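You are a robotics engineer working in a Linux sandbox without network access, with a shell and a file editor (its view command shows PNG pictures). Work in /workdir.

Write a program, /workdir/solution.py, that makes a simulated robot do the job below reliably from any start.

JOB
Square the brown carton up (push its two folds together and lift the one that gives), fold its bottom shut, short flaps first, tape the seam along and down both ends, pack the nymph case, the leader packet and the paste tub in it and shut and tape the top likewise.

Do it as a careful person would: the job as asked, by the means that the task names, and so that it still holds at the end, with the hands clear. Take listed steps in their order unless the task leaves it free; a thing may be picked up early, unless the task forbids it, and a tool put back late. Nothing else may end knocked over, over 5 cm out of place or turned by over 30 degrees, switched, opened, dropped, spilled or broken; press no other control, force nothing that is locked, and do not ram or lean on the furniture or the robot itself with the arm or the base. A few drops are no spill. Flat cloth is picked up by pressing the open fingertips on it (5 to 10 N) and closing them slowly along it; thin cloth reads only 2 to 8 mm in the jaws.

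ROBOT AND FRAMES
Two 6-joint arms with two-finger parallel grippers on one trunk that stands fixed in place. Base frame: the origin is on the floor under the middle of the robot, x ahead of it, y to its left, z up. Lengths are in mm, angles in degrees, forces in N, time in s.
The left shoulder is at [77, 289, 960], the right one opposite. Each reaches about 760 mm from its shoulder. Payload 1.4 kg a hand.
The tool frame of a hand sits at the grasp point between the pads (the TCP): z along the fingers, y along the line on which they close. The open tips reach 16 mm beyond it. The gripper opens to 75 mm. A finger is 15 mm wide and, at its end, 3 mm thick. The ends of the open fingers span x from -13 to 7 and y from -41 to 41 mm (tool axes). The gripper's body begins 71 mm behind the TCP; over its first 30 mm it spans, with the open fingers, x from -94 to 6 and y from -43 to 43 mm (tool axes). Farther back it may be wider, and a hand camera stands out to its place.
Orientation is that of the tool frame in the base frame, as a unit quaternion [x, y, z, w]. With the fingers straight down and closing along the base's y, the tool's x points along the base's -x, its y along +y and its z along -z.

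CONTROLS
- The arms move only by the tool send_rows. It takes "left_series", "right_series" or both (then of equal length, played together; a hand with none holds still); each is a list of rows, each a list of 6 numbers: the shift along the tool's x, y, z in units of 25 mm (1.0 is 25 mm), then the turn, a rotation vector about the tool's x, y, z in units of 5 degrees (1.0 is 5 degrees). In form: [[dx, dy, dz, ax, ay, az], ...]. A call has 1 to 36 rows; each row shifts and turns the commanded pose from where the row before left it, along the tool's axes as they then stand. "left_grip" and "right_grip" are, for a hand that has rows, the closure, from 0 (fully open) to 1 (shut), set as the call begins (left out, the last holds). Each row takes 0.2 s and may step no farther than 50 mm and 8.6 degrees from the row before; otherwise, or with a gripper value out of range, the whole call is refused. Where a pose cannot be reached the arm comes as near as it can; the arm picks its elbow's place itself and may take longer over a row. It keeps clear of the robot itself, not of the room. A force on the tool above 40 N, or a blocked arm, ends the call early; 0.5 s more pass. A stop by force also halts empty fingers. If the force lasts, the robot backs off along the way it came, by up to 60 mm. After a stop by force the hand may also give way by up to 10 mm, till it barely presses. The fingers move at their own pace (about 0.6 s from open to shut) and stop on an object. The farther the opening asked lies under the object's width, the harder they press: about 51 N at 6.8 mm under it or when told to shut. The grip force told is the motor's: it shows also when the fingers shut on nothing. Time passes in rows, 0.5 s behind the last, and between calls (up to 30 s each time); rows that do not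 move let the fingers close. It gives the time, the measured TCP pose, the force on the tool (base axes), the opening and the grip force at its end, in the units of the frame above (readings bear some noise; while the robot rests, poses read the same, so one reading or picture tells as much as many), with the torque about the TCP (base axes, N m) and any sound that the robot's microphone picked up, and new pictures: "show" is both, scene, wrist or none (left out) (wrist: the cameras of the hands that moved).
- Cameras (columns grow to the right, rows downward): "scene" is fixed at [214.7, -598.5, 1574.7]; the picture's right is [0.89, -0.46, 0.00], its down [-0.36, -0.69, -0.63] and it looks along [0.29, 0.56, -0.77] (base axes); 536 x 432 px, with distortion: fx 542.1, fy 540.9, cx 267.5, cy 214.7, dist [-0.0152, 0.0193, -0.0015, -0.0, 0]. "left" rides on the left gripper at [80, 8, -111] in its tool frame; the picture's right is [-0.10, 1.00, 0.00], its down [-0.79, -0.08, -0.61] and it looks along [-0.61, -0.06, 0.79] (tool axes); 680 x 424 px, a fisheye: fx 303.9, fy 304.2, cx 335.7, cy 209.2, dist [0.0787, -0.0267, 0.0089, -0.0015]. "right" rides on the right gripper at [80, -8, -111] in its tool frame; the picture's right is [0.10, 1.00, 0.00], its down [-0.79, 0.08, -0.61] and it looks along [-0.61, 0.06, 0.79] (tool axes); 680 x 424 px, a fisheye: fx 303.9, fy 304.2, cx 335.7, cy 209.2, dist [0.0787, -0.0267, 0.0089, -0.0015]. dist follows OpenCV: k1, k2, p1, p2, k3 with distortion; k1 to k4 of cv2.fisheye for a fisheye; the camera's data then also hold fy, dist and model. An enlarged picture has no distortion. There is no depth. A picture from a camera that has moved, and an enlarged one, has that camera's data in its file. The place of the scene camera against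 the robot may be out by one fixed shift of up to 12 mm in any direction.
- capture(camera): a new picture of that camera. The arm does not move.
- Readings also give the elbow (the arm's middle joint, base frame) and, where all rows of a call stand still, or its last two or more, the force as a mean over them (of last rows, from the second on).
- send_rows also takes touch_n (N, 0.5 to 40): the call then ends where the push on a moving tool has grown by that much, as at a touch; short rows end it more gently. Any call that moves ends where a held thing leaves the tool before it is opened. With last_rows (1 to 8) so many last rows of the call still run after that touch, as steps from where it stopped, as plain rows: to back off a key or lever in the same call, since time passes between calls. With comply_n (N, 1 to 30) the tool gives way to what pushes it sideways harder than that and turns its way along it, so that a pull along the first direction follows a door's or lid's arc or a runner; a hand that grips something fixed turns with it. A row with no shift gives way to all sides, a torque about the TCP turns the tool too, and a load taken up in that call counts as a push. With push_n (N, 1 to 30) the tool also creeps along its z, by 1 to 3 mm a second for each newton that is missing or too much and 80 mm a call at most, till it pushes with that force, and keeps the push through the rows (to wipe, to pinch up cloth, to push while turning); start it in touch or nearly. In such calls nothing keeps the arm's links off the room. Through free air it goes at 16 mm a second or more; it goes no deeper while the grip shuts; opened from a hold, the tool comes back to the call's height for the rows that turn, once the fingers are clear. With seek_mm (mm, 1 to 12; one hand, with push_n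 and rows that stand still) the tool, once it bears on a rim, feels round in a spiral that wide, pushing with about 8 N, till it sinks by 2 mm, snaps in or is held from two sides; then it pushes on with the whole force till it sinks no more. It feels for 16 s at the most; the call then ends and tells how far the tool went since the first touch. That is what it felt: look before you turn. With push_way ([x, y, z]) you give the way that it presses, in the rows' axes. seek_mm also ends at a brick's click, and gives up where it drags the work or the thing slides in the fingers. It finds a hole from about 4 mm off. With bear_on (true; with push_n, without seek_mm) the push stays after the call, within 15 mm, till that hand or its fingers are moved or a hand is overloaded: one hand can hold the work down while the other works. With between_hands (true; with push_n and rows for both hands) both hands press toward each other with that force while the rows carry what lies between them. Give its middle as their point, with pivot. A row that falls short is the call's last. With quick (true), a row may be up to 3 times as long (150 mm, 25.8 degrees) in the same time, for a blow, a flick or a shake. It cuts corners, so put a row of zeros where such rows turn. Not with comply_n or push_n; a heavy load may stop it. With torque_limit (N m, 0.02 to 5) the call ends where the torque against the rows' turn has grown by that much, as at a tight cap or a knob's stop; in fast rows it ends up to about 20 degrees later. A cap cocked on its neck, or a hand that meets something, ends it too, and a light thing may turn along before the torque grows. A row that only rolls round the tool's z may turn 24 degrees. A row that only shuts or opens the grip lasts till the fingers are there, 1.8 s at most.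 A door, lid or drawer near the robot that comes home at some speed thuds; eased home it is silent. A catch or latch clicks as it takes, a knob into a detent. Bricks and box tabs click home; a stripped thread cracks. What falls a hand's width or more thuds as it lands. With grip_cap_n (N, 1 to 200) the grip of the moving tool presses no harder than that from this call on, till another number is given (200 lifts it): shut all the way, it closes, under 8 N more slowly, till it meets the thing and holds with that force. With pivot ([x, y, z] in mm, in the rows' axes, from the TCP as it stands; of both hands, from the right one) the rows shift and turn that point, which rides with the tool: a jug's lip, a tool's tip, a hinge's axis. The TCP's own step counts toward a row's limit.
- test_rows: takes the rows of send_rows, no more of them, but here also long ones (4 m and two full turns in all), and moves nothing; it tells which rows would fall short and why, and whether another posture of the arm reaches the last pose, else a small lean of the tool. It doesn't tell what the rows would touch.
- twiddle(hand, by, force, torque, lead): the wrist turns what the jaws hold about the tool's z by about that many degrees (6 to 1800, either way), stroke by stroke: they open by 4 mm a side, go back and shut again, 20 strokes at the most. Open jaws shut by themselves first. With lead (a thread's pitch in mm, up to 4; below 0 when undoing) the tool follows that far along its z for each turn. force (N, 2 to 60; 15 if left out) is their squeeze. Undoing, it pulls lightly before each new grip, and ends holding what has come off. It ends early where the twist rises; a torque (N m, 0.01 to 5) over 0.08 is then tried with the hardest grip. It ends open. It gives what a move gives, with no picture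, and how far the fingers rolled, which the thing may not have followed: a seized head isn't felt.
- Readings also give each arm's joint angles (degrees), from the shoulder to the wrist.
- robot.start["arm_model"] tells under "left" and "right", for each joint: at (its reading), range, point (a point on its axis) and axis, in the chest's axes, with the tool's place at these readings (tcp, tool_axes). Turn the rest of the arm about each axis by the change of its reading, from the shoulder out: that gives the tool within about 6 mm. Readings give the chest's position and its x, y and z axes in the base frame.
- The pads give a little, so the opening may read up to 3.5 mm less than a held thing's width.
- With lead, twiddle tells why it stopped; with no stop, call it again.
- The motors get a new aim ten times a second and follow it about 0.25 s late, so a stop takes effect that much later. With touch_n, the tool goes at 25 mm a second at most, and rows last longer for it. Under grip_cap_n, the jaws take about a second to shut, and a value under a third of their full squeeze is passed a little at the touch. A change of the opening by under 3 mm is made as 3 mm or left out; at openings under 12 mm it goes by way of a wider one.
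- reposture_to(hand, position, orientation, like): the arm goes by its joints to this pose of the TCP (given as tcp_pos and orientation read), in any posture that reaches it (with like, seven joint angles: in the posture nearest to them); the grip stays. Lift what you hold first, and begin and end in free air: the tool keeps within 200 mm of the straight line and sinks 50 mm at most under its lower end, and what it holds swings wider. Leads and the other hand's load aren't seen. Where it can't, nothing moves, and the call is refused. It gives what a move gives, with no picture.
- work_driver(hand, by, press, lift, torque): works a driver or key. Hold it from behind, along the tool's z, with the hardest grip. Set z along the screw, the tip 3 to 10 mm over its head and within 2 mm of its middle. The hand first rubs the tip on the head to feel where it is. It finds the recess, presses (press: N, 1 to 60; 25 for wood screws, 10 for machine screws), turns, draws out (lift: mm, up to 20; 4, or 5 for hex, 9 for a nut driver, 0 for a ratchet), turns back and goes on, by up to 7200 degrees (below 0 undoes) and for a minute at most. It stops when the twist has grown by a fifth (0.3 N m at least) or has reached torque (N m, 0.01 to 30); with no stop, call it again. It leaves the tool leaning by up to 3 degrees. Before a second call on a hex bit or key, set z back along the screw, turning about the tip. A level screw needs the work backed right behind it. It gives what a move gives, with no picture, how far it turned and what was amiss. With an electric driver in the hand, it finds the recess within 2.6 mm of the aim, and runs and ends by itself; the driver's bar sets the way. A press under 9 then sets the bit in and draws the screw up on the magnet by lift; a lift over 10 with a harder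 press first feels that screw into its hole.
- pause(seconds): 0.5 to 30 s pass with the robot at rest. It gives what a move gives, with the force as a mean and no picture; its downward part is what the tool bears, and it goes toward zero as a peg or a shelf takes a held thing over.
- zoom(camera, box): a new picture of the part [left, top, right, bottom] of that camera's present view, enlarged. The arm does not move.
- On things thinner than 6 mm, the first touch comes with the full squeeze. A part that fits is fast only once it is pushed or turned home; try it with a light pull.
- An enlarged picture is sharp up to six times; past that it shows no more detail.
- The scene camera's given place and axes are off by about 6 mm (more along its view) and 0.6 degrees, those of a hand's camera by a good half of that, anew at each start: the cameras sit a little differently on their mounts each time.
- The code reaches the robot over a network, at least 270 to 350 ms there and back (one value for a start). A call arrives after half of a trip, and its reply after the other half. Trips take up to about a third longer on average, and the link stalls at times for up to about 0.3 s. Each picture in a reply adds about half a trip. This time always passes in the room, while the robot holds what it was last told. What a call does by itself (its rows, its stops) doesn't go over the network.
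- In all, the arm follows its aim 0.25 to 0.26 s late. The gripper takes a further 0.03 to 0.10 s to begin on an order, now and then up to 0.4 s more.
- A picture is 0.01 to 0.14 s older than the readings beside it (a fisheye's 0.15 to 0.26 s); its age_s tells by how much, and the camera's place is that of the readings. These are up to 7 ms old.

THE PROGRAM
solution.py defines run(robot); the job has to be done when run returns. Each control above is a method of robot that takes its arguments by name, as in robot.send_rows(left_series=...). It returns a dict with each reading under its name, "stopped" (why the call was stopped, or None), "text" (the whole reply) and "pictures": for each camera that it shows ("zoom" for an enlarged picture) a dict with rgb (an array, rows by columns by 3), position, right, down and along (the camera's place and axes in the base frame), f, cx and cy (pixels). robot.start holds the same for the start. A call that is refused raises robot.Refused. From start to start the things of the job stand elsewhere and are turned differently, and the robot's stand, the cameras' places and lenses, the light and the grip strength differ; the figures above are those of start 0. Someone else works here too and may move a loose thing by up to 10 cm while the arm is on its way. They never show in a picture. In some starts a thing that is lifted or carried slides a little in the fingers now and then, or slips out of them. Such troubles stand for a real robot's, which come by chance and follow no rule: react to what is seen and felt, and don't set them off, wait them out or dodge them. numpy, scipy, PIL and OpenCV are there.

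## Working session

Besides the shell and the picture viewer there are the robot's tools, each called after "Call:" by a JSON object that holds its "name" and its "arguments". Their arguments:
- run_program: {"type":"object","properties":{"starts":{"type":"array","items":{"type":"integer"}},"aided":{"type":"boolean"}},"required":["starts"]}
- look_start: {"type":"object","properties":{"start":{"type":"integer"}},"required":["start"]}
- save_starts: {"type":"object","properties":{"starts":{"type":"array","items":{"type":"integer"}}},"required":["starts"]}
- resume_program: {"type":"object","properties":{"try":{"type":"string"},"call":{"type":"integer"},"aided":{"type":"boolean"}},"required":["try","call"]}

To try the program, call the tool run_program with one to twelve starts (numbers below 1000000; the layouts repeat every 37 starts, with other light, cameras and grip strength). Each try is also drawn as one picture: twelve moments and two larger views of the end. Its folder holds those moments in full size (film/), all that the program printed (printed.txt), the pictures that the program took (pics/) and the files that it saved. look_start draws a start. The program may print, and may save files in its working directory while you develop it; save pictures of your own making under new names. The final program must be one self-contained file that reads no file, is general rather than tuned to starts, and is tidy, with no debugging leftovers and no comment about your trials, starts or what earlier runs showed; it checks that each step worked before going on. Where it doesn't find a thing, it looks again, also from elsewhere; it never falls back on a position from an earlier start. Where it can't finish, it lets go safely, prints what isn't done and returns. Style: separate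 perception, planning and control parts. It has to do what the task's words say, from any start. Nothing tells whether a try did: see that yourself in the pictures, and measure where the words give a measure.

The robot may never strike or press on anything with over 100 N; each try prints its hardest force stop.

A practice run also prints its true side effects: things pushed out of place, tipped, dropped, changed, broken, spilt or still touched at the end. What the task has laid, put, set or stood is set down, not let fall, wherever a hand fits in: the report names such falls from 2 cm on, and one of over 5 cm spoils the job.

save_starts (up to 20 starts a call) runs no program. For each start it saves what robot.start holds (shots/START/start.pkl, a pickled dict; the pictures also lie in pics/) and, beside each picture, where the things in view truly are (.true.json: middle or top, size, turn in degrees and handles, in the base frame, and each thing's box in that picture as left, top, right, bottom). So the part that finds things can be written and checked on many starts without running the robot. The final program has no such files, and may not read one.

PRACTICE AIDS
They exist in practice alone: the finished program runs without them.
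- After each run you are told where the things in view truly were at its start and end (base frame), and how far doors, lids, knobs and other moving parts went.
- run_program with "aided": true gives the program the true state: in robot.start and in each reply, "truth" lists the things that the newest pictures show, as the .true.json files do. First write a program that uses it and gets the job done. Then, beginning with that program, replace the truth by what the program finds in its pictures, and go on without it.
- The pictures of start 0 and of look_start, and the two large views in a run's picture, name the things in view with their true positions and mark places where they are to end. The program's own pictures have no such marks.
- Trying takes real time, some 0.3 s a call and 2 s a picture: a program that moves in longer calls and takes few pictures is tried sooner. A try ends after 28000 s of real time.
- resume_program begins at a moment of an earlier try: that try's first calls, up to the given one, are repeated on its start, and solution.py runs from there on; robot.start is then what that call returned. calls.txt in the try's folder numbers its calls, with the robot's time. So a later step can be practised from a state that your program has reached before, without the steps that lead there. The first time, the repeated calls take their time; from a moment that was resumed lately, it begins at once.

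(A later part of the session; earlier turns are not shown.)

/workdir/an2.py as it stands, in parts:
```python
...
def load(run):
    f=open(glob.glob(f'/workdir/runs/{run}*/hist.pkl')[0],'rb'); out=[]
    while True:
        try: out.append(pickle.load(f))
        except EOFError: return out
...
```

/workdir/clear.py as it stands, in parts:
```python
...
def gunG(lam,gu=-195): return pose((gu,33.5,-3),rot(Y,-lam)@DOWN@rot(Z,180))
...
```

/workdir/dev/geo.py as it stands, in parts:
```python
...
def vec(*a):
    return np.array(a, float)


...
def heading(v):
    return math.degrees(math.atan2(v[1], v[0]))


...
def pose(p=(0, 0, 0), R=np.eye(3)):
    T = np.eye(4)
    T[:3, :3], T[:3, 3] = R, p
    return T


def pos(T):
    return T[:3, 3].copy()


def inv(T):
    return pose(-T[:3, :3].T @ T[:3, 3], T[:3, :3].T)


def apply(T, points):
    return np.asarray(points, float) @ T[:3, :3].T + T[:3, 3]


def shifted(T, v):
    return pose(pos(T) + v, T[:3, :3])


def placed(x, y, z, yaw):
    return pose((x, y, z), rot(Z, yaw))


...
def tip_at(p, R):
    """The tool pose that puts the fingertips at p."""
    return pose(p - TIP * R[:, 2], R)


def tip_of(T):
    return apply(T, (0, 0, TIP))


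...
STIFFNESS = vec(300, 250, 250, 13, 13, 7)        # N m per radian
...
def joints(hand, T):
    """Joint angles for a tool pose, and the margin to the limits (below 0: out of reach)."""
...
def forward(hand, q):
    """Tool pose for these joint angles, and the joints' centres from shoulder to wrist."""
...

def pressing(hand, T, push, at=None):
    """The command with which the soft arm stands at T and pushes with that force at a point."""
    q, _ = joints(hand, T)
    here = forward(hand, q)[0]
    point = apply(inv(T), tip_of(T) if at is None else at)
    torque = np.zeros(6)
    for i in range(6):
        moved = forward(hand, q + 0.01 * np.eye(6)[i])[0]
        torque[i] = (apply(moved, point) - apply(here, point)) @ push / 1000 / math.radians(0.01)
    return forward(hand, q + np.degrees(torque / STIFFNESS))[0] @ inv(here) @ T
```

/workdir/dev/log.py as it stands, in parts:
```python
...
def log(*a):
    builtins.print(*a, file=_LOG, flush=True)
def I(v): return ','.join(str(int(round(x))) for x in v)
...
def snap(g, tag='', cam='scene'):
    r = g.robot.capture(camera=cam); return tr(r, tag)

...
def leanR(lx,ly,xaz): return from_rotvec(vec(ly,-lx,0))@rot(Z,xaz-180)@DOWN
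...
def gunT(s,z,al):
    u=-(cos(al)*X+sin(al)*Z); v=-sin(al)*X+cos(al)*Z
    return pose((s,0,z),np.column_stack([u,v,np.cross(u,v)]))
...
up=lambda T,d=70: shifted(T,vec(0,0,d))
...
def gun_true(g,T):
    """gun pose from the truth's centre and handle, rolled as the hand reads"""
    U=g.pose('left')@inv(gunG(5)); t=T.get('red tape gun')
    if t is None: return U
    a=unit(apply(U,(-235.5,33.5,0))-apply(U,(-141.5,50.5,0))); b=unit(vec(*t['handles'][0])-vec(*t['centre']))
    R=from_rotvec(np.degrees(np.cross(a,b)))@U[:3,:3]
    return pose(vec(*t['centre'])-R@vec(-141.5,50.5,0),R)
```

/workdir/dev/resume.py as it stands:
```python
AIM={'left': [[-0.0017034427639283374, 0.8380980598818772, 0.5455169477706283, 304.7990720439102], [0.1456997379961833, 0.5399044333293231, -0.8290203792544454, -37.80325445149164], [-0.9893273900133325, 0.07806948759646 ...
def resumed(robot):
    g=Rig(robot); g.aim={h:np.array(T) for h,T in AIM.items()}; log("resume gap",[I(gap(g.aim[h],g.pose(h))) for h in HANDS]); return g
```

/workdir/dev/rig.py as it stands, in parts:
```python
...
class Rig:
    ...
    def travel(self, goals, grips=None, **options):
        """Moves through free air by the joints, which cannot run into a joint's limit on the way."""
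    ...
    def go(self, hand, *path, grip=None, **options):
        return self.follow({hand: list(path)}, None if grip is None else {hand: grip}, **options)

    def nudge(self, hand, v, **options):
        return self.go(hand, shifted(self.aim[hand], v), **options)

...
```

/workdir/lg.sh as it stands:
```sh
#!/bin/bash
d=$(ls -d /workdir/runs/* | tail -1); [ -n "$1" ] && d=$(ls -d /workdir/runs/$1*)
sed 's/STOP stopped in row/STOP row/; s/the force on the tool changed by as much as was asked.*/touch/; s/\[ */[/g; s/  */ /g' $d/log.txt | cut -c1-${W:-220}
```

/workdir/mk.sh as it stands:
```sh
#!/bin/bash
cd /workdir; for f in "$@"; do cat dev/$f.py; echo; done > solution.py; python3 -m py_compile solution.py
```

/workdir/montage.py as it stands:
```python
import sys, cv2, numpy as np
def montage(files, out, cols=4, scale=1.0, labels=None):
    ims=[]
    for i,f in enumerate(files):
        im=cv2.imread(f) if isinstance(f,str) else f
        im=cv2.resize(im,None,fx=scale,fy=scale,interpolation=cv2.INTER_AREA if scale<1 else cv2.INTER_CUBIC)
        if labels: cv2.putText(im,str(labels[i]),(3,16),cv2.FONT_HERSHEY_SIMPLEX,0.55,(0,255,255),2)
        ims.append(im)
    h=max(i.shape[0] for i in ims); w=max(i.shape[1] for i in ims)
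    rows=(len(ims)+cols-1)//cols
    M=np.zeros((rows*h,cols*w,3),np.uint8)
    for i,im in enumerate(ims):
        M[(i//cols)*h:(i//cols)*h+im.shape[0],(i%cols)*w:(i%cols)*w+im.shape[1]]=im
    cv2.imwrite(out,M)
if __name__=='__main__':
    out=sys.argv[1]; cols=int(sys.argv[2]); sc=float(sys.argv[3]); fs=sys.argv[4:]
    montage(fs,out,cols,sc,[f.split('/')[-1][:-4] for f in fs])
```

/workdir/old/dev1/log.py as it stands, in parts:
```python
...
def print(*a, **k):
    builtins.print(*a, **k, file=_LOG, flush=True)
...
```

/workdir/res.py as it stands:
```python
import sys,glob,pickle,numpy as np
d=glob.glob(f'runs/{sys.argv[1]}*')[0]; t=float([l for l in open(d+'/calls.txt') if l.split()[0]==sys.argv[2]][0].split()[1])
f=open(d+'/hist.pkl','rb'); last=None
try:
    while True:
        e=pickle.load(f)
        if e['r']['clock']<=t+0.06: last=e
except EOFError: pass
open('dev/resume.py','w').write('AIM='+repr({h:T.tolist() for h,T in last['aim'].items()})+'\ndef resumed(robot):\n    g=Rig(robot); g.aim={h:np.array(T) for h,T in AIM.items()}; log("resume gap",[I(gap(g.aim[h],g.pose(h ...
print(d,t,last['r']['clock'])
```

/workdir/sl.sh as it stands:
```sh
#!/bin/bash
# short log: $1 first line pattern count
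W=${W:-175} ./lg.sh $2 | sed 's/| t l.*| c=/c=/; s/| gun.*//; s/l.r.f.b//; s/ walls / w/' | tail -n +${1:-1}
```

Call:
{"name": "resume_program", "arguments": {"try": "037_start20", "call": 236, "aided": true}}

```text
start 20: the program ran to its end; ended at 417 s after 19 calls; force stops 0; side effects: swap carton front bottom is still touched; swap gun is still touched; picture: runs/039_start20/film.png
truly, at the start (base frame, mm): brown carton middle [435.0, 180.0, 732.0], turned -90.0 degrees; nymph case middle [571.0, -183.0, 743.0], turned -118.0 degrees; brown carton inside top [395.0, 180.0, 803.0], turned -90.0 degrees; leader packet middle [448.0, -245.0, 744.0], turned -86.0 degrees; paste tub middle [355.0, -228.0, 746.0], turned 38.0 degrees; spool nut middle [460.0, -555.0, 775.0], turned -90.0 degrees; reel spool middle [460.0, -555.0, 759.0], turned -130.0 degrees; reel frame middle [466.0, -555.0, 754.0], turned -90.0 degrees; scrap tray middle [460.0, -355.0, 741.0], turned -87.0 degrees; brown carton front bottom flap middle [354.0, 180.0, 732.0], turned to 0.0 degrees (shut 90.0, open 0.0); brown carton left bottom flap middle [358.0, 210.0, 738.0], turned to 0.0 degrees (shut 90.0, open 0.0); brown carton back bottom flap middle [354.0, 40.0, 741.0], turned to 0.0 degrees (shut 90.0, open 0.0); brown carton right bottom flap middle [358.0, 10.0, 734.0], turned to -0.0 degrees (shut 90.0, open 0.0); brown carton left wall middle [435.0, 210.0, 738.0], turned to 2.0 degrees (shut 90.0, open 0.0); brown carton back wall middle [435.0, 40.0, 741.0], turned to 178.0 degrees (shut 90.0, open 0.0); brown carton right wall middle [435.0, 10.0, 734.0], turned to 2.0 degrees (shut 90.0, open 0.0)
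truly, at the end (base frame, mm): brown carton middle [359.0, 98.0, 843.0], turned -143.0 degrees; nymph case middle [571.0, -183.0, 743.0], turned -118.0 degrees; brown carton inside top [402.0, 42.0, 884.0], turned -143.0 degrees; leader packet middle [448.0, -245.0, 744.0], turned -86.0 degrees; paste tub middle [355.0, -228.0, 746.0], turned 38.0 degrees; brown carton front bottom flap middle [380.0, 71.0, 889.0], turned to 90.5 degrees (shut 90.0, open 0.0); brown carton left bottom flap middle [456.0, 82.0, 885.0], turned to 92.3 degrees (shut 90.0, open 0.0); red tape gun middle [335.0, -17.0, 1041.0], turned 28.0 degrees; brown carton back bottom flap middle [425.0, 15.0, 891.0], turned to 89.6 degrees (shut 90.0, open 0.0); brown carton left wall middle [484.0, 103.0, 845.0], turned to 90.9 degrees (shut 90.0, open 0.0); brown carton right bottom flap middle [350.0, 3.0, 884.0], turned to 93.7 degrees (shut 90.0, open 0.0); brown carton back wall middle [448.0, -14.0, 846.0], turned to 89.1 degrees (shut 90.0, open 0.0); brown carton front top flap middle [367.0, 88.0, 763.0], turned to 18.3 degrees (shut 90.0, open 0.0); brown carton right wall middle [322.0, -20.0, 845.0], turned to 90.9 degrees (shut 90.0, open 0.0); brown carton left top flap middle [485.0, 101.0, 767.0], turned to 1.1 degrees (shut 90.0, open 0.0); brown carton right top flap middle [323.0, -21.0, 767.0], turned to -0.0 degrees (shut 90.0, open 0.0)
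truly, parts that move: brown carton front bottom flap turns from 90 (shut) to 0 (open) degrees: 0 at the start, 0 to 90.5 on the way, 90.5 at the end; brown carton left bottom flap turns from 90 (shut) to 0 (open) degrees: 0 at the start, 0 to 92.3 on the way, 92.3 at the end; brown carton back bottom flap turns from 90 (shut) to 0 (open) degrees: 0 at the start, 0 to 89.6 on the way, 89.6 at the end; brown carton right bottom flap turns from 90 (shut) to 0 (open) degrees: -0 at the start, -0 to 93.8 on the way, 93.7 at the end; brown carton left wall turns from 90 (shut) to 0 (open) degrees: 2 at the start, 2 to 90.9 on the way, 90.9 at the end; brown carton back wall turns from 90 (shut) to 0 (open) degrees: 178 at the start, 89.1 to 178 on the way, 89.1 at the end; brown carton right wall turns from 90 (shut) to 0 (open) degrees: 2 at the start, 2 to 90.9 on the way, 90.9 at the end; brown carton front top flap turns from 90 (shut) to 0 (open) degrees: 17.8 at the start, 17.8 to 18.3 on the way, 18.3 at the end
```

```bash
cd /workdir; ./sl.sh; python3 montage.py view/m.png 3 1.0 $(ls runs/039*/pics/*zoom*.png)
```

```text
resume gap ['24,7', '30,7']
#1 t404 l 296,-42,1098 d-7,4,-22 r1,5,-1 F-2,1,-6 w22 m49 
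 T edge w91/91/89 | b  92/94/90/82 c=359,98,843 y-143 t89 
 roller -105,5,57 read -96,18,59 al 92 w [0.09, 0.99, 0.04]
#2 t405 l 297,-42,1103 d-5,5,-23 r2,5,-1 F-1,0,-5 w22 m50 
 T edge w91/91/89 | b  92/94/90/82 c=359,98,843 y-143 t89 
 roller -104,5,62 read -95,17,64 al 92 w [0.08, 1.0, 0.04]
#3 t407 l 300,-40,1107 d-4,5,-22 r2,4,-1 F0,0,-5 w22 m51 
 T edge w91/91/89 | b  92/94/90/82 c=359,98,843 y-143 t89 
 roller -91,3,68 read -89,16,69 al 94 w [0.08, 1.0, 0.04]
#4 t409 l 303,-39,1100 d-1,7,-17 r2,2,0 F-1,0,0 w22 m48 
 T press w91/91/89 | b  92/94/90/86 c=359,98,843 y-143 t89 
 roller -87,-1,62 read -80,13,62 al 95 w [0.07, 1.0, 0.02]
#5 t410 l 304,-40,1095 d0,6,-10 r1,1,-1 F-1,0,1 w22 m46 heard: rip
 T press w91/91/89 | b  92/94/90/90 c=359,98,843 y-143 t89 
 roller -87,-7,58 read -79,7,58 al 95 w [0.07, 1.0, 0.0]
#6 t412 l 316,-31,1096 d2,7,-9 r1,1,0 F-1,0,1 w22 m46 
 T along w91/91/89 | b  92/94/90/90 c=359,98,843 y-143 t89 
 roller -73,-6,58 read -65,7,58 al 95 w [0.06, 1.0, 0.0]
#7 t414 l 328,-23,1095 d2,7,-10 r1,1,1 F-1,0,0 w22 m46 
 T along w91/91/89 | b  92/94/90/90 c=359,98,843 y-143 t89 
 roller -58,-6,58 read -51,6,57 al 95 w [0.06, 1.0, 0.0]
#8 t416 l 352,-5,1095 d2,6,-10 r0,1,0 F-2,1,-1 w22 m47 heard: rip
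 T along w91/91/89 | b  92/94/90/90 c=359,98,843 y-143 t89 
 roller -27,-10,58 read -22,5,57 al 95 w [0.06, 1.0, -0.01]
```

View /workdir/view/m.png

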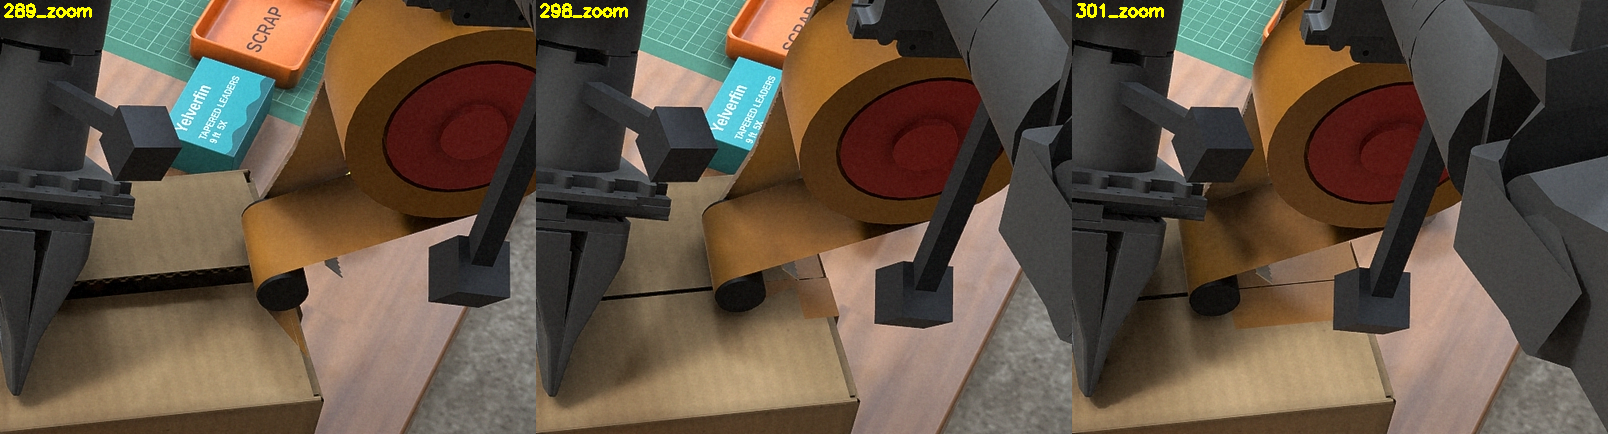

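```bash
cd /workdir; python3 - <<'E'
s=open('dev/geo.py').read()
i=s.index('def pressing(')
s=s[:i]+'''def loaded(hand, T, pushes):
    """The command with which the soft arm stands at T while it exerts these (force, point) pairs."""
    q, _ = joints(hand, T)
    here = forward(hand, q)[0]
    torque = np.zeros(6)
    for i in range(6):
        moved = forward(hand, q + 0.01 * np.eye(6)[i])[0]
        for force, at in pushes:
            point = apply(inv(T), at)
            torque[i] += (apply(moved, point) - apply(here, point)) @ force / 1000 / math.radians(0.01)
    return forward(hand, q + np.degrees(torque / STIFFNESS))[0] @ inv(here) @ T


def pressing(hand, T, force, at=None):
    return loaded(hand, T, [(force, tip_of(T) if at is None else at)])
'''
open('dev/geo.py','w').write(s)
E
cat > an3.py <<'E'
from clear import *
import pickle,glob
def hist(run):
    f=open(glob.glob(f'runs/{run}*')[0]+'/hist.pkl','rb'); o=[]
    try:
        while True: o.append(pickle.load(f))
    except EOFError: return o
def P(r,h): return pose(r[h+'_tcp_pos'],Rotation.from_quat(r[h+'_orientation']).as_matrix())
if __name__=='__main__':
  for run,idx in (('036',(7,8,16,17,20,21,22,23,26)),('037',(1,2,3,4)),('038',(1,3)),('039',(2,4,6,7))):
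    H=hist(run)
    for i in idx:
        e=H[i]; T=P(e['r'],'left'); U=T@inv(gunG(5))
        d=joints('left',e['aim']['left'])[0]-joints('left',T)[0]
        m=joints('left',loaded('left',T,[(5*Z,apply(U,(-130,48,0)))]))[0]-joints('left',T)[0]
        print(run,i+1,'lead',d,'model',m,'q',joints('left',T)[0].round(0),e['r']['left_force'])
E
python3 an3.py
```

```text
036 8 lead [-0.3 -0.5  0.  -0.7  0.7  0.9] model [ 0.  -0.3 -0.2  1.6  0.1  0.2] q [-15.  26. 109.  37.  87. -16.] [-1.5, -1.8, 0.3]
036 9 lead [-0.4 -1.   0.4 -0.7  0.6  1. ] model [ 0.  -0.3 -0.2  1.5  0.2  0.1] q [-15.  26. 108.  36.  87. -16.] [1.0, 1.7, -0.6]
036 17 lead [-0.5 -1.6  1.6 -1.6 -0.9  2.2] model [ 0.  -0.4 -0.3  0.1 -2.7 -0.2] q [-32.  36.  93.  53.  86.  83.] [1.8, 1.2, -1.4]
036 18 lead [-0.3 -1.4  1.1 -1.2 -0.6  1.1] model [ 0.  -0.4 -0.3 -0.1 -2.7 -0.1] q [-33.  34.  95.  51.  85.  86.] [2.0, 0.8, -0.9]
036 21 lead [-0.3 -1.9  0.8  0.3 -1.9  0.1] model [ 0.  -0.4 -0.3 -0.2 -2.7 -0. ] q [-32.  30.  86.  64.  86.  87.] [1.8, 1.0, -6.0]
036 22 lead [ 0.1 -2.   0.2  0.3 -1.8  1.2] model [ 0.  -0.3 -0.3 -0.4 -2.6 -0. ] q [-27.   1.  91.  88.  86.  92.] [0.0, 0.6, -5.2]
036 23 lead [ 1.3  0.6 -1.7 -4.9  0.8 -1.1] model [-0.  -0.4 -0.5 -4.7  0.2  1.3] q [ 68. -24. 125.   4. 114.  16.] [-0.8, 2.2, -5.3]
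036 24 lead [ 1.2  0.7 -1.7 -4.9  1.  -0.9] model [ 0.  -0.4 -0.5 -4.8  0.1  1. ] q [ 68. -21. 124.  -2. 111.  10.] [-0.9, 1.9, -3.3]
036 27 lead [ 1.   0.7 -1.2  0.2 -0.6 -1.7] model [-0.  -0.5 -0.5 -5.   0.1  0.4] q [ 67. -13. 142. -32. 102.  -1.] [0.0, 0.7, -4.2]
037 2 lead [ 0.8  0.1 -2.  -2.8  0.6 -1.1] model [ 0.  -0.4 -0.5 -4.7  0.1  0.3] q [ 67. -14. 140. -23. 101.  -2.] [0.3, 1.1, -6.9]
037 3 lead [ 0.8 -0.  -1.3 -3.1  3.2 -4.5] model [-0.  -0.4 -0.5 -4.7 -0.1  0.6] q [ 54. -16. 140. -23.  85.  -0.] [-2.1, -3.6, -3.0]
037 4 lead [ 0.6 -0.1 -1.7 -1.9  3.8 -5.3] model [-0.  -0.4 -0.5 -4.7 -0.1  0.7] q [ 53. -18. 136. -17.  83.   0.] [-3.6, -3.8, -5.4]
037 5 lead [ 1.  -0.1 -1.7 -1.7  4.1 -5.4] model [ 0.  -0.4 -0.5 -4.7 -0.2  0.7] q [ 52. -19. 131. -11.  82.   0.] [-3.1, -2.9, -4.9]
038 2 lead [ 1.2  0.2 -1.8 -2.2  0.6 -1. ] model [ 0.  -0.4 -0.5 -4.8 -0.1  0.4] q [ 49. -18. 126.  -7.  83.  -4.] [-2.6, 0.8, -6.1]
038 4 lead [ 1.1  0.2 -1.3 -1.   0.5 -0.4] model [-0.  -0.4 -0.5 -4.8 -0.2  0.3] q [ 41. -17. 128. -12.  75.  -6.] [-2.5, 1.2, -1.7]
039 3 lead [ 1.1  0.2 -1.7 -2.1  2.3 -1.9] model [ 0.  -0.4 -0.5 -4.8 -0.1  0.4] q [ 53. -18. 126.  -7.  85.  -3.] [-0.4, 0.3, -5.3]
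039 5 lead [ 1.1  0.5 -1.  -1.   1.6 -0. ] model [ 0.  -0.4 -0.5 -4.9 -0.1  0.3] q [ 53. -18. 130. -13.  86.  -5.] [-1.0, 0.2, 0.6]
039 7 lead [ 1.1  0.3 -1.2 -0.4  0.6 -0.3] model [ 0.  -0.4 -0.5 -4.9 -0.1  0.3] q [ 47. -18. 130. -14.  81.  -5.] [-0.7, 0.4, 0.2]
039 8 lead [ 1.2  0.1 -1.2 -0.1  0.8 -0.4] model [ 0.  -0.4 -0.5 -4.8 -0.2  0.3] q [ 41. -17. 129. -14.  75.  -6.] [-2.1, 1.0, -1.4]
```

```bash
cd /workdir; tail -1 runs/039_start20/calls.txt; python3 res.py 039 255; cat >> dev/log.py <<'E'
def gunaim(C,s,z,al,push=(0,0),y=0,G=None,off=np.zeros(6)):
    G=gunG(5) if G is None else G
    U=C@pose((0,y,0))@gunT(s,z,al)
    T=loaded('left',U@G,[(5*Z,apply(U,(-130,48,0))),(C[:3,:3]@vec(push[0],0,push[1]),pos(U))])
    return forward('left',joints('left',T)[0]+off)[0]
E
cat > dev/x.py <<'E'
def run(robot):
    g=resumed(robot); h='right'
    C=placed(403.5,40.5,846,37); cx,cy=C[:3,0],C[:3,1]
    def look(tag,zoom=True,at=-60):
        T=snap(g,tag,'left'); U=inv(C)@gun_true(g,T); V=inv(C)@g.pose('left')@inv(gunG(5))
        log('  roller',I(pos(U)),'read',I(pos(V)),'al',round(heading((-U[0,0],-U[2,0]))),'w',U[:3,2].round(2).tolist())
        if zoom: g.robot.zoom(camera='scene',box=[180,110,420,300])
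    off=joints('left',g.aim['left'])[0]-joints('left',gunaim(C,-22,57,93,(0,-6),5))[0]; log(off)
    def gun(s,z,al,push,y=8): return gunaim(C,s,z,al,push,y,off=off)
    g.nudge(h,Z*50,step=12); g.nudge(h,Z*10-cy*100,step=25)
    g.travel({h:pose((330,-250,1000),leanR(15,15,180))}); look('let go')
    g.go('left',gun(20,58,75,(0,-6)),step=10,turn=4); look('')
    g.go('left',gun(70,58,45,(0,-6)),step=10,turn=4); look('')
    P=C@tip_at(vec(-40,-48,50),leanR(20,25,180))
    g.travel({h:up(P,50)}); g.go(h,pressing(h,P,-12*Z),step=12); look('held',0)
    g.go('left',gun(105,58,36,(0,-6)),step=10,turn=4); look('')
    g.go('left',gun(118,55,35,(-3,-3)),gun(122,42,35,(-4,0)),step=6,turn=4); look('')
    g.go('left',gun(122,20,35,(-4,0)),step=6,turn=4); look('',0)
    g.go('left',gun(122,-5,35,(-4,0)),step=6,turn=4); look('')
E
./mk.sh geo log rig resume x
```

```text
255 417.2 s zoom
runs/039_start20 417.2 416.4
```

Call:
{"name": "resume_program", "arguments": {"try": "039_start20", "call": 255, "aided": true}}

```text
start 20: the program ran to its end; ended at 450 s after 25 calls; force stops 0; side effects: swap carton back bottom is still touched; swap gun is still touched; picture: runs/040_start20/film.png
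truly, at the start (base frame, mm): brown carton middle [435.0, 180.0, 732.0], turned -90.0 degrees; nymph case middle [571.0, -183.0, 743.0], turned -118.0 degrees; brown carton inside top [395.0, 180.0, 803.0], turned -90.0 degrees; leader packet middle [448.0, -245.0, 744.0], turned -86.0 degrees; paste tub middle [355.0, -228.0, 746.0], turned 38.0 degrees; spool nut middle [460.0, -555.0, 775.0], turned -90.0 degrees; reel spool middle [460.0, -555.0, 759.0], turned -130.0 degrees; reel frame middle [466.0, -555.0, 754.0], turned -90.0 degrees; scrap tray middle [460.0, -355.0, 741.0], turned -87.0 degrees; brown carton front bottom flap middle [354.0, 180.0, 732.0], turned to 0.0 degrees (shut 90.0, open 0.0); brown carton left bottom flap middle [358.0, 210.0, 738.0], turned to 0.0 degrees (shut 90.0, open 0.0); brown carton back bottom flap middle [354.0, 40.0, 741.0], turned to 0.0 degrees (shut 90.0, open 0.0); brown carton right bottom flap middle [358.0, 10.0, 734.0], turned to -0.0 degrees (shut 90.0, open 0.0); brown carton left wall middle [435.0, 210.0, 738.0], turned to 2.0 degrees (shut 90.0, open 0.0); brown carton back wall middle [435.0, 40.0, 741.0], turned to 178.0 degrees (shut 90.0, open 0.0); brown carton right wall middle [435.0, 10.0, 734.0], turned to 2.0 degrees (shut 90.0, open 0.0)
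truly, at the end (base frame, mm): brown carton middle [362.0, 95.0, 844.0], turned -143.0 degrees; nymph case middle [571.0, -183.0, 743.0], turned -118.0 degrees; brown carton inside top [405.0, 38.0, 885.0], turned -143.0 degrees; leader packet middle [448.0, -245.0, 744.0], turned -86.0 degrees; paste tub middle [355.0, -228.0, 746.0], turned 38.0 degrees; brown carton right bottom flap middle [352.0, 0.0, 885.0], turned to 93.7 degrees (shut 90.0, open 0.0); brown carton back bottom flap middle [428.0, 11.0, 891.0], turned to 89.9 degrees (shut 90.0, open 0.0); red tape gun middle [542.0, 155.0, 992.0], turned -147.0 degrees; brown carton back wall middle [450.0, -18.0, 846.0], turned to 89.1 degrees (shut 90.0, open 0.0); brown carton right wall middle [325.0, -23.0, 845.0], turned to 90.9 degrees (shut 90.0, open 0.0); brown carton front bottom flap middle [383.0, 67.0, 890.0], turned to 90.5 degrees (shut 90.0, open 0.0); brown carton left bottom flap middle [459.0, 79.0, 885.0], turned to 92.2 degrees (shut 90.0, open 0.0); brown carton right top flap middle [326.0, -24.0, 768.0], turned to -0.0 degrees (shut 90.0, open 0.0); brown carton back top flap middle [452.0, -20.0, 765.0], turned to -3.0 degrees (shut 90.0, open 0.0); brown carton left wall middle [487.0, 100.0, 845.0], turned to 90.9 degrees (shut 90.0, open 0.0); brown carton front top flap middle [368.0, 86.0, 764.0], turned to 15.4 degrees (shut 90.0, open 0.0)
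truly, parts that move: brown carton front bottom flap turns from 90 (shut) to 0 (open) degrees: 0 at the start, 0 to 90.5 on the way, 90.5 at the end; brown carton left bottom flap turns from 90 (shut) to 0 (open) degrees: 0 at the start, 0 to 92.3 on the way, 92.2 at the end; brown carton back bottom flap turns from 90 (shut) to 0 (open) degrees: 0 at the start, 0 to 89.9 on the way, 89.9 at the end; brown carton right bottom flap turns from 90 (shut) to 0 (open) degrees: -0 at the start, -0 to 93.8 on the way, 93.7 at the end; brown carton left wall turns from 90 (shut) to 0 (open) degrees: 2 at the start, 2 to 90.9 on the way, 90.9 at the end; brown carton back wall turns from 90 (shut) to 0 (open) degrees: 178 at the start, 89.1 to 178 on the way, 89.1 at the end; brown carton right wall turns from 90 (shut) to 0 (open) degrees: 2 at the start, 2 to 90.9 on the way, 90.9 at the end; brown carton front top flap turns from 90 (shut) to 0 (open) degrees: 17.8 at the start, 10.6 to 18.3 on the way, 15.4 at the end
```

```bash
cd /workdir; ./sl.sh; python3 montage.py view/m.png 3 1.0 $(ls runs/040*/pics/*zoom*.png)
```

```text
resume gap ['12,1', '30,7']
[0.2 2.5 -5.9 4.1 -3.5 -5. ]
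#1 t419 r 406,95,933 d2,0,5 r1,0,0 F-2,-3,0 w0 m25 heard: rip
#2 t421 r 468,14,942 d4,-2,4 r0,-1,-1 F-5,-2,-1 w0 m10 
#3 t425 r 326,-249,1004 d-4,1,4 r0,1,-1 F2,1,1 w0 m24 
 T let go w91/91/89 | b  92/94/90/90 c=366,89,845 y-143 t90 
 roller -26,-12,60 read -20,5,58 al 95 w [0.06, 1.0, -0.02]
#4 t429 l 439,64,1102 d3,6,-8 r0,0,0 F-3,1,0 w22 m49 heard: rip, rip
 T w91/91/89 | b  92/94/90/90 c=366,88,846 y-143 t90 
 roller 33,-9,59 read 38,6,58 al 80 w [0.04, 1.0, -0.03]
#5 t434 l 556,153,1072 d-2,0,0 r-3,5,0 F-3,-1,6 w22 m27 heard: rip, rip
 T w91/91/89 | b  92/94/90/90 c=365,90,845 y-143 t89 
 roller 74,-9,60 read 84,7,59 al 49 w [0.03, 1.0, -0.05]
#6 t437 r 399,-36,963 d-1,-5,4 r-1,0,-1 F-3,-1,-1 w0 m30 
#7 t439 r 390,-42,907 d-7,4,15 r2,2,0 F1,-2,16 w0 m39 
 T held w91/91/89 | b  92/94/90/90 c=362,94,844 y-143 t89 
 roller 75,-6,58 read 84,8,58 al 49 w [0.04, 1.0, -0.05]
#8 t442 l 597,188,1046 d-7,-1,-4 r-4,9,-1 F-4,-1,6 w22 m22 heard: rip
 T w91/91/89 | b  92/94/90/90 c=362,95,844 y-143 t89 
 roller 93,0,59 read 107,15,58 al 36 w [0.03, 1.0, -0.03]
#9 t445 l 604,196,1029 d4,4,-11 r0,1,1 F0,0,-1 w22 m17 
 T w91/91/89 | b  92/94/90/90 c=362,95,844 y-143 t89 
 roller 89,7,59 read 100,25,61 al 29 w [0.05, 1.0, -0.01]
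#10 t447 l 600,194,1010 d-1,3,-7 r-2,6,0 F0,2,4 w22 m17 heard: rip
 T w91/91/89 | b  92/94/90/90 c=362,95,844 y-143 t89 
 roller 74,16,57 read 84,31,59 al 24 w [0.07, 1.0, 0.01]
#11 t449 l 598,193,988 d-4,2,-3 r-5,12,0 F1,1,8 w22 m17 
 T w91/91/89 | b  92/94/90/90 c=362,95,844 y-143 t89 
 roller 57,19,59 read 71,34,57 al 16 w [0.07, 1.0, 0.04]
```

View /workdir/view/m.png

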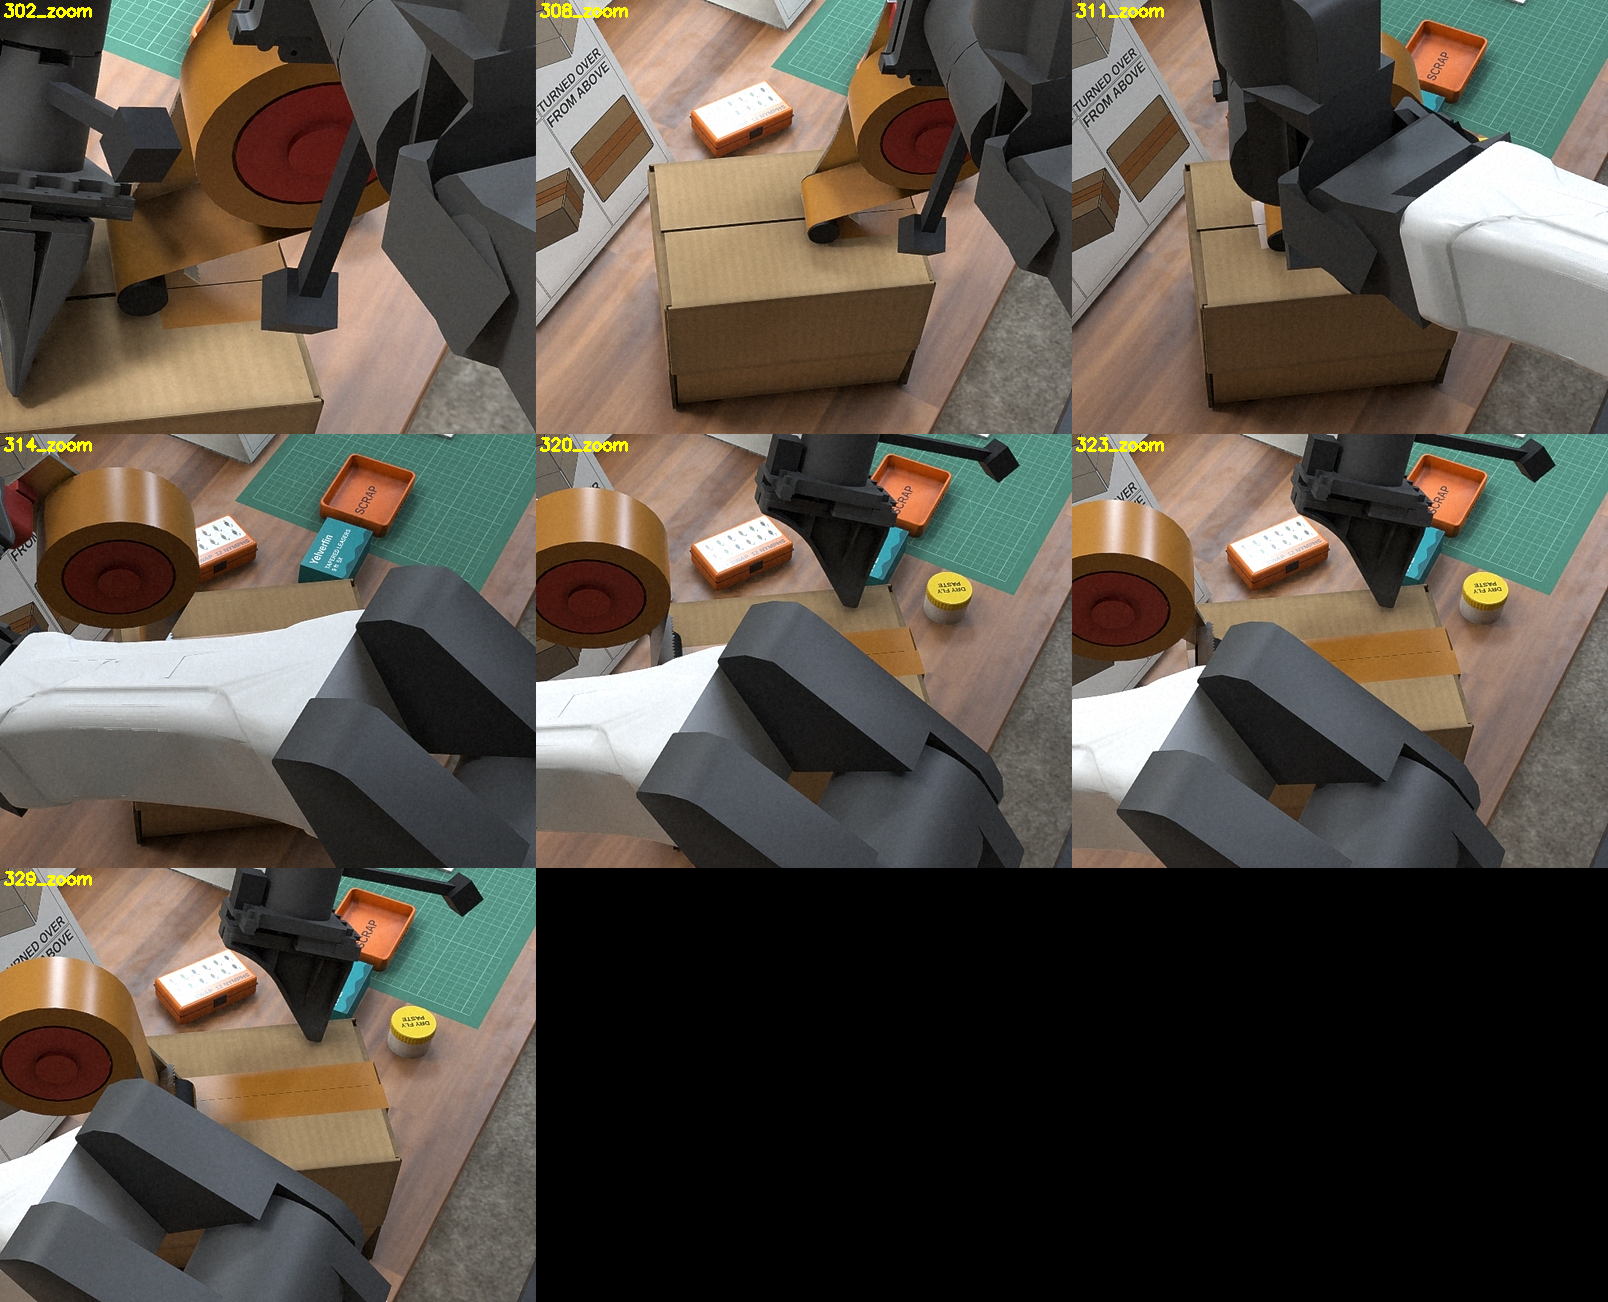

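```bash
cd /workdir; grep -n "" runs/040_start20/calls.txt | sed -n '266,274p'; python3 res.py 040 271; cat >> dev/log.py <<'E'
class Gun:
    def __init__(s,g,C,G): s.g,s.C,s.G,s.bias=g,C,G,np.zeros(4)
    def read(s):
        V=inv(s.C)@s.g.pose('left')@inv(s.G); return np.r_[pos(V),heading((-V[0,0],-V[2,0]))]
    def to(s,x,z,al,push=(0,0),y=0,gain=0.6,step=8,**o):
        b=s.bias
        st=s.g.go('left',gunaim(s.C,x+b[0],z+b[2],al+b[3],push,y+b[1],s.G),step=step,turn=4,**o)
        e=vec(x,y,z,al)-s.read(); e*=vec(push[0]==0,1,push[1]==0,1)
        s.bias=np.clip(b+gain*e,-20,20); return st
    def look(s,tag='',box=None):
        T=snap(s.g,tag,'left'); U=inv(s.C)@gun_true(s.g,T)
        log('  roller',I(pos(U)),'al',round(heading((-U[0,0],-U[2,0]))),'read',I(s.read()),'bias',I(s.bias))
        if box: s.g.robot.zoom(camera='scene',box=box)
E
cat > dev/x.py <<'E'
def run(robot):
    g=resumed(robot); h='right'
    C=placed(405,38,845,37)
    n=Gun(g,C,gunG(5)); n.look()
    n.C=shifted(C,C[:3,:3]@vec(10,14,0)); B=[130,110,400,330]
    n.to(80,60,42,(0,-6)); n.look()
    n.to(98,60,36,(0,-6)); n.look()
    n.to(112,57,34,(0,-2)); n.look()
    n.to(120,48,34); n.look()
    n.to(116,36,34,(-4,0)); n.look('',B)
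    n.to(116,15,34,(-4,0)); n.look()
    n.to(116,-8,34,(-4,0)); n.look('',B)
    for al in (45,55,65):
        n.to(116,-8,al,(-4,0)); n.look('',B)
E
./mk.sh geo log rig resume x
```

```text
266:266 434.7 s zoom
267:267 437.2 s send_rows
268:268 439.2 s send_rows
269:269 439.5 s capture
270:270 441.9 s send_rows
271:271 442.2 s capture
272:272 442.7 s zoom
273:273 444.6 s send_rows
274:274 444.9 s capture
runs/040_start20 442.2 441.9
```

Call:
{"name": "resume_program", "arguments": {"try": "040_start20", "call": 271, "aided": true}}

```text
start 20: the program ran to its end; ended at 466 s after 26 calls; force stops 0; side effects: swap carton back bottom is still touched; swap gun is still touched; picture: runs/041_start20/film.png
truly, at the start (base frame, mm): brown carton middle [435.0, 180.0, 732.0], turned -90.0 degrees; nymph case middle [571.0, -183.0, 743.0], turned -118.0 degrees; brown carton inside top [395.0, 180.0, 803.0], turned -90.0 degrees; leader packet middle [448.0, -245.0, 744.0], turned -86.0 degrees; paste tub middle [355.0, -228.0, 746.0], turned 38.0 degrees; spool nut middle [460.0, -555.0, 775.0], turned -90.0 degrees; reel spool middle [460.0, -555.0, 759.0], turned -130.0 degrees; reel frame middle [466.0, -555.0, 754.0], turned -90.0 degrees; scrap tray middle [460.0, -355.0, 741.0], turned -87.0 degrees; brown carton front bottom flap middle [354.0, 180.0, 732.0], turned to 0.0 degrees (shut 90.0, open 0.0); brown carton left bottom flap middle [358.0, 210.0, 738.0], turned to 0.0 degrees (shut 90.0, open 0.0); brown carton back bottom flap middle [354.0, 40.0, 741.0], turned to 0.0 degrees (shut 90.0, open 0.0); brown carton right bottom flap middle [358.0, 10.0, 734.0], turned to -0.0 degrees (shut 90.0, open 0.0); brown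 carton left wall middle [435.0, 210.0, 738.0], turned to 2.0 degrees (shut 90.0, open 0.0); brown carton back wall middle [435.0, 40.0, 741.0], turned to 178.0 degrees (shut 90.0, open 0.0); brown carton right wall middle [435.0, 10.0, 734.0], turned to 2.0 degrees (shut 90.0, open 0.0)
truly, at the end (base frame, mm): brown carton middle [355.0, 93.0, 845.0], turned -140.0 degrees; nymph case middle [571.0, -183.0, 743.0], turned -118.0 degrees; brown carton inside top [400.0, 38.0, 885.0], turned -140.0 degrees; leader packet middle [448.0, -245.0, 744.0], turned -86.0 degrees; paste tub middle [355.0, -228.0, 746.0], turned 38.0 degrees; brown carton right bottom flap middle [350.0, -3.0, 885.0], turned to 93.7 degrees (shut 90.0, open 0.0); brown carton back bottom flap middle [425.0, 12.0, 892.0], turned to 90.0 degrees (shut 90.0, open 0.0); red tape gun middle [506.0, 122.0, 992.0], turned -126.0 degrees; brown carton back wall middle [448.0, -16.0, 846.0], turned to 89.0 degrees (shut 90.0, open 0.0); brown carton right wall middle [323.0, -26.0, 845.0], turned to 91.0 degrees (shut 90.0, open 0.0); brown carton front bottom flap middle [377.0, 66.0, 891.0], turned to 90.4 degrees (shut 90.0, open 0.0); brown carton right top flap middle [323.0, -27.0, 768.0], turned to -0.0 degrees (shut 90.0, open 0.0); brown carton back top flap middle [450.0, -18.0, 765.0], turned to -2.8 degrees (shut 90.0, open 0.0); carton leaflet middle [699.0, 110.0, 863.0], turned -90.0 degrees; scrap tray middle [460.0, -355.0, 741.0], turned -87.0 degrees; travel vise leaflet middle [906.0, 120.0, 863.0], turned 90.0 degrees
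truly, parts that move: brown carton front bottom flap turns from 90 (shut) to 0 (open) degrees: 0 at the start, 0 to 90.5 on the way, 90.4 at the end; brown carton left bottom flap turns from 90 (shut) to 0 (open) degrees: 0 at the start, 0 to 92.3 on the way, 92.2 at the end; brown carton back bottom flap turns from 90 (shut) to 0 (open) degrees: 0 at the start, 0 to 90 on the way, 90 at the end; brown carton right bottom flap turns from 90 (shut) to 0 (open) degrees: -0 at the start, -0 to 93.7 on the way, 93.7 at the end; brown carton left wall turns from 90 (shut) to 0 (open) degrees: 2 at the start, 2 to 91 on the way, 91 at the end; brown carton back wall turns from 90 (shut) to 0 (open) degrees: 178 at the start, 89 to 178 on the way, 89 at the end; brown carton right wall turns from 90 (shut) to 0 (open) degrees: 2 at the start, 2 to 91 on the way, 91 at the end; brown carton front top flap turns from 90 (shut) to 0 (open) degrees: 18.3 at the start, 10.6 to 18.3 on the way, 13.1 at the end
```

```bash
cd /workdir; ./sl.sh; python3 montage.py view/m.png 3 0.9 $(ls runs/041*/pics/*zoom*.png | tail -5)
```

```text
resume gap ['8,10', '17,4']
 T w91/91/89 | b  92/94/90/90 c=362,95,844 y-143 t89 
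 roller 93,3,60 al 36 read 107,18,59,36 bias 0,0,0,0
#1 t445 l 570,179,1055 d-1,3,-5 r-3,6,-1 F3,2,5 w22 m28 heard: rip
 T w91/91/89 | b  92/94/90/90 c=362,95,844 y-143 t89 
 roller 72,-10,59 al 41 read 79,3,59,40 bias 0,-2,0,1
#2 t447 l 592,194,1042 d-6,0,-8 r-4,7,-1 F-4,-1,4 w22 m25 heard: rip
 T w91/91/89 | b  92/94/90/90 c=362,95,844 y-143 t89 
 roller 80,-11,59 al 35 read 91,4,59,35 bias 4,-4,0,2
#3 t449 l 613,206,1037 d1,4,-15 r1,0,0 F-5,0,-5 w22 m24 
 T w91/91/89 | b  92/94/90/90 c=362,95,844 y-143 t89 
 roller 114,-17,46 al 38 read 122,-2,48,37 bias -1,-3,0,0
#4 t450 l 618,211,1024 d3,5,-18 r2,-1,0 F-3,-1,-4 w22 m23 
 T w91/91/89 | b  92/94/90/90 c=362,95,844 y-143 t89 
 roller 111,-16,43 al 34 read 120,-1,44,33 bias -2,-2,2,0
#5 t452 l 612,208,1017 d14,11,-14 r4,-7,3 F6,2,-2 w22 m20 heard: rip
 T w91/91/89 | b  92/94/90/90 c=361,95,844 y-143 t89 
 roller 106,-14,37 al 33 read 110,1,41,32 bias -2,-3,-1,2
#6 t455 l 609,206,998 d13,12,-11 r3,-6,3 F3,4,-2 w22 m21 heard: rip
 T w91/91/89 | b  92/94/90/90 c=358,94,845 y-141 t89 
 roller 105,-14,17 al 34 read 107,1,21,32 bias -2,-4,-4,3
#7 t457 l 607,204,974 d13,12,-11 r3,-6,3 F3,3,-3 w22 m21 heard: rip
 T w91/91/89 | b  92/94/90/90 c=358,94,845 y-141 t89 
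 roller 105,-14,-10 al 35 read 107,0,-6,33 bias -2,-4,-6,3
#8 t459 l 584,184,995 d16,13,-12 r3,-6,3 F7,3,-5 w22 m24 
 T w91/91/89 | b  92/94/90/90 c=357,94,845 y-141 t89 
 roller 104,-17,-15 al 46 read 105,-1,-10,44 bias -2,-3,-4,4
#9 t462 l 559,167,1018 d18,15,-6 r3,-7,4 F7,6,-1 w22 m28 heard: snap
 T w91/91/89 | b  92/94/90/90 c=355,93,845 y-140 t89 
 roller 108,-20,-8 al 57 read 106,-4,-6,55 bias -2,-1,-6,4
#10 t465 l 534,149,1034 d21,16,2 r3,-8,3 F7,7,2 w22 m32 
 T w91/91/89 | b  92/94/90/90 c=355,93,845 y-140 t89 
 roller 118,-23,-2 al 69 read 114,-8,-3,67 bias -2,4,-9,3
```

View /workdir/view/m.png

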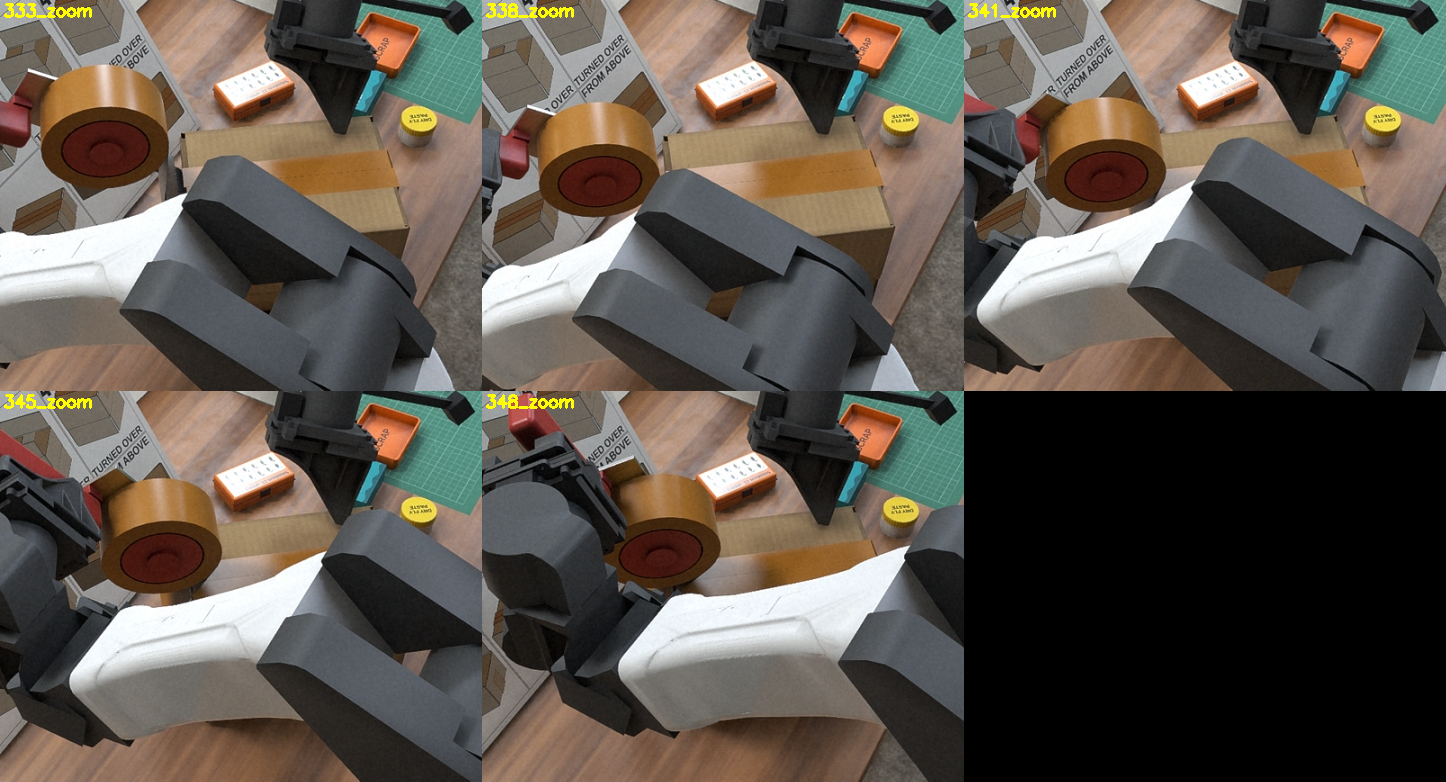

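```bash
cd /workdir
sed -n '240,247p' runs/038_start20/calls.txt; python3 res.py 038 245; cat > dev/x.py <<'E'
def run(robot):
    g=resumed(robot); h='right'
    C=placed(403.5,40.5,843,37)
    n=Gun(g,C,gunG(5)); n.look()
    n.C=shifted(C,C[:3,:3]@vec(8,14,0)); B=[270,130,420,250]
    n.to(-35,61,92,(0,-9)); n.look('harder')
    n.to(-50,61,92,(0,-9)); n.look()
    n.to(-65,61,92,(0,-9)); n.look()
    n.to(-80,61,92,(0,-9)); n.look()
    n.to(-92,61,92,(0,-9)); n.look()
    n.to(-35,61,92,(0,-9)); n.look('',B)
E
./mk.sh geo log rig resume x
```

```text
240 405.9 s capture
241 406.4 s capture
242 406.8 s zoom
243 408.4 s send_rows
244 408.7 s capture
245 410.5 s send_rows
246 410.8 s capture
247 411.2 s capture
runs/038_start20 410.5 410.5
```

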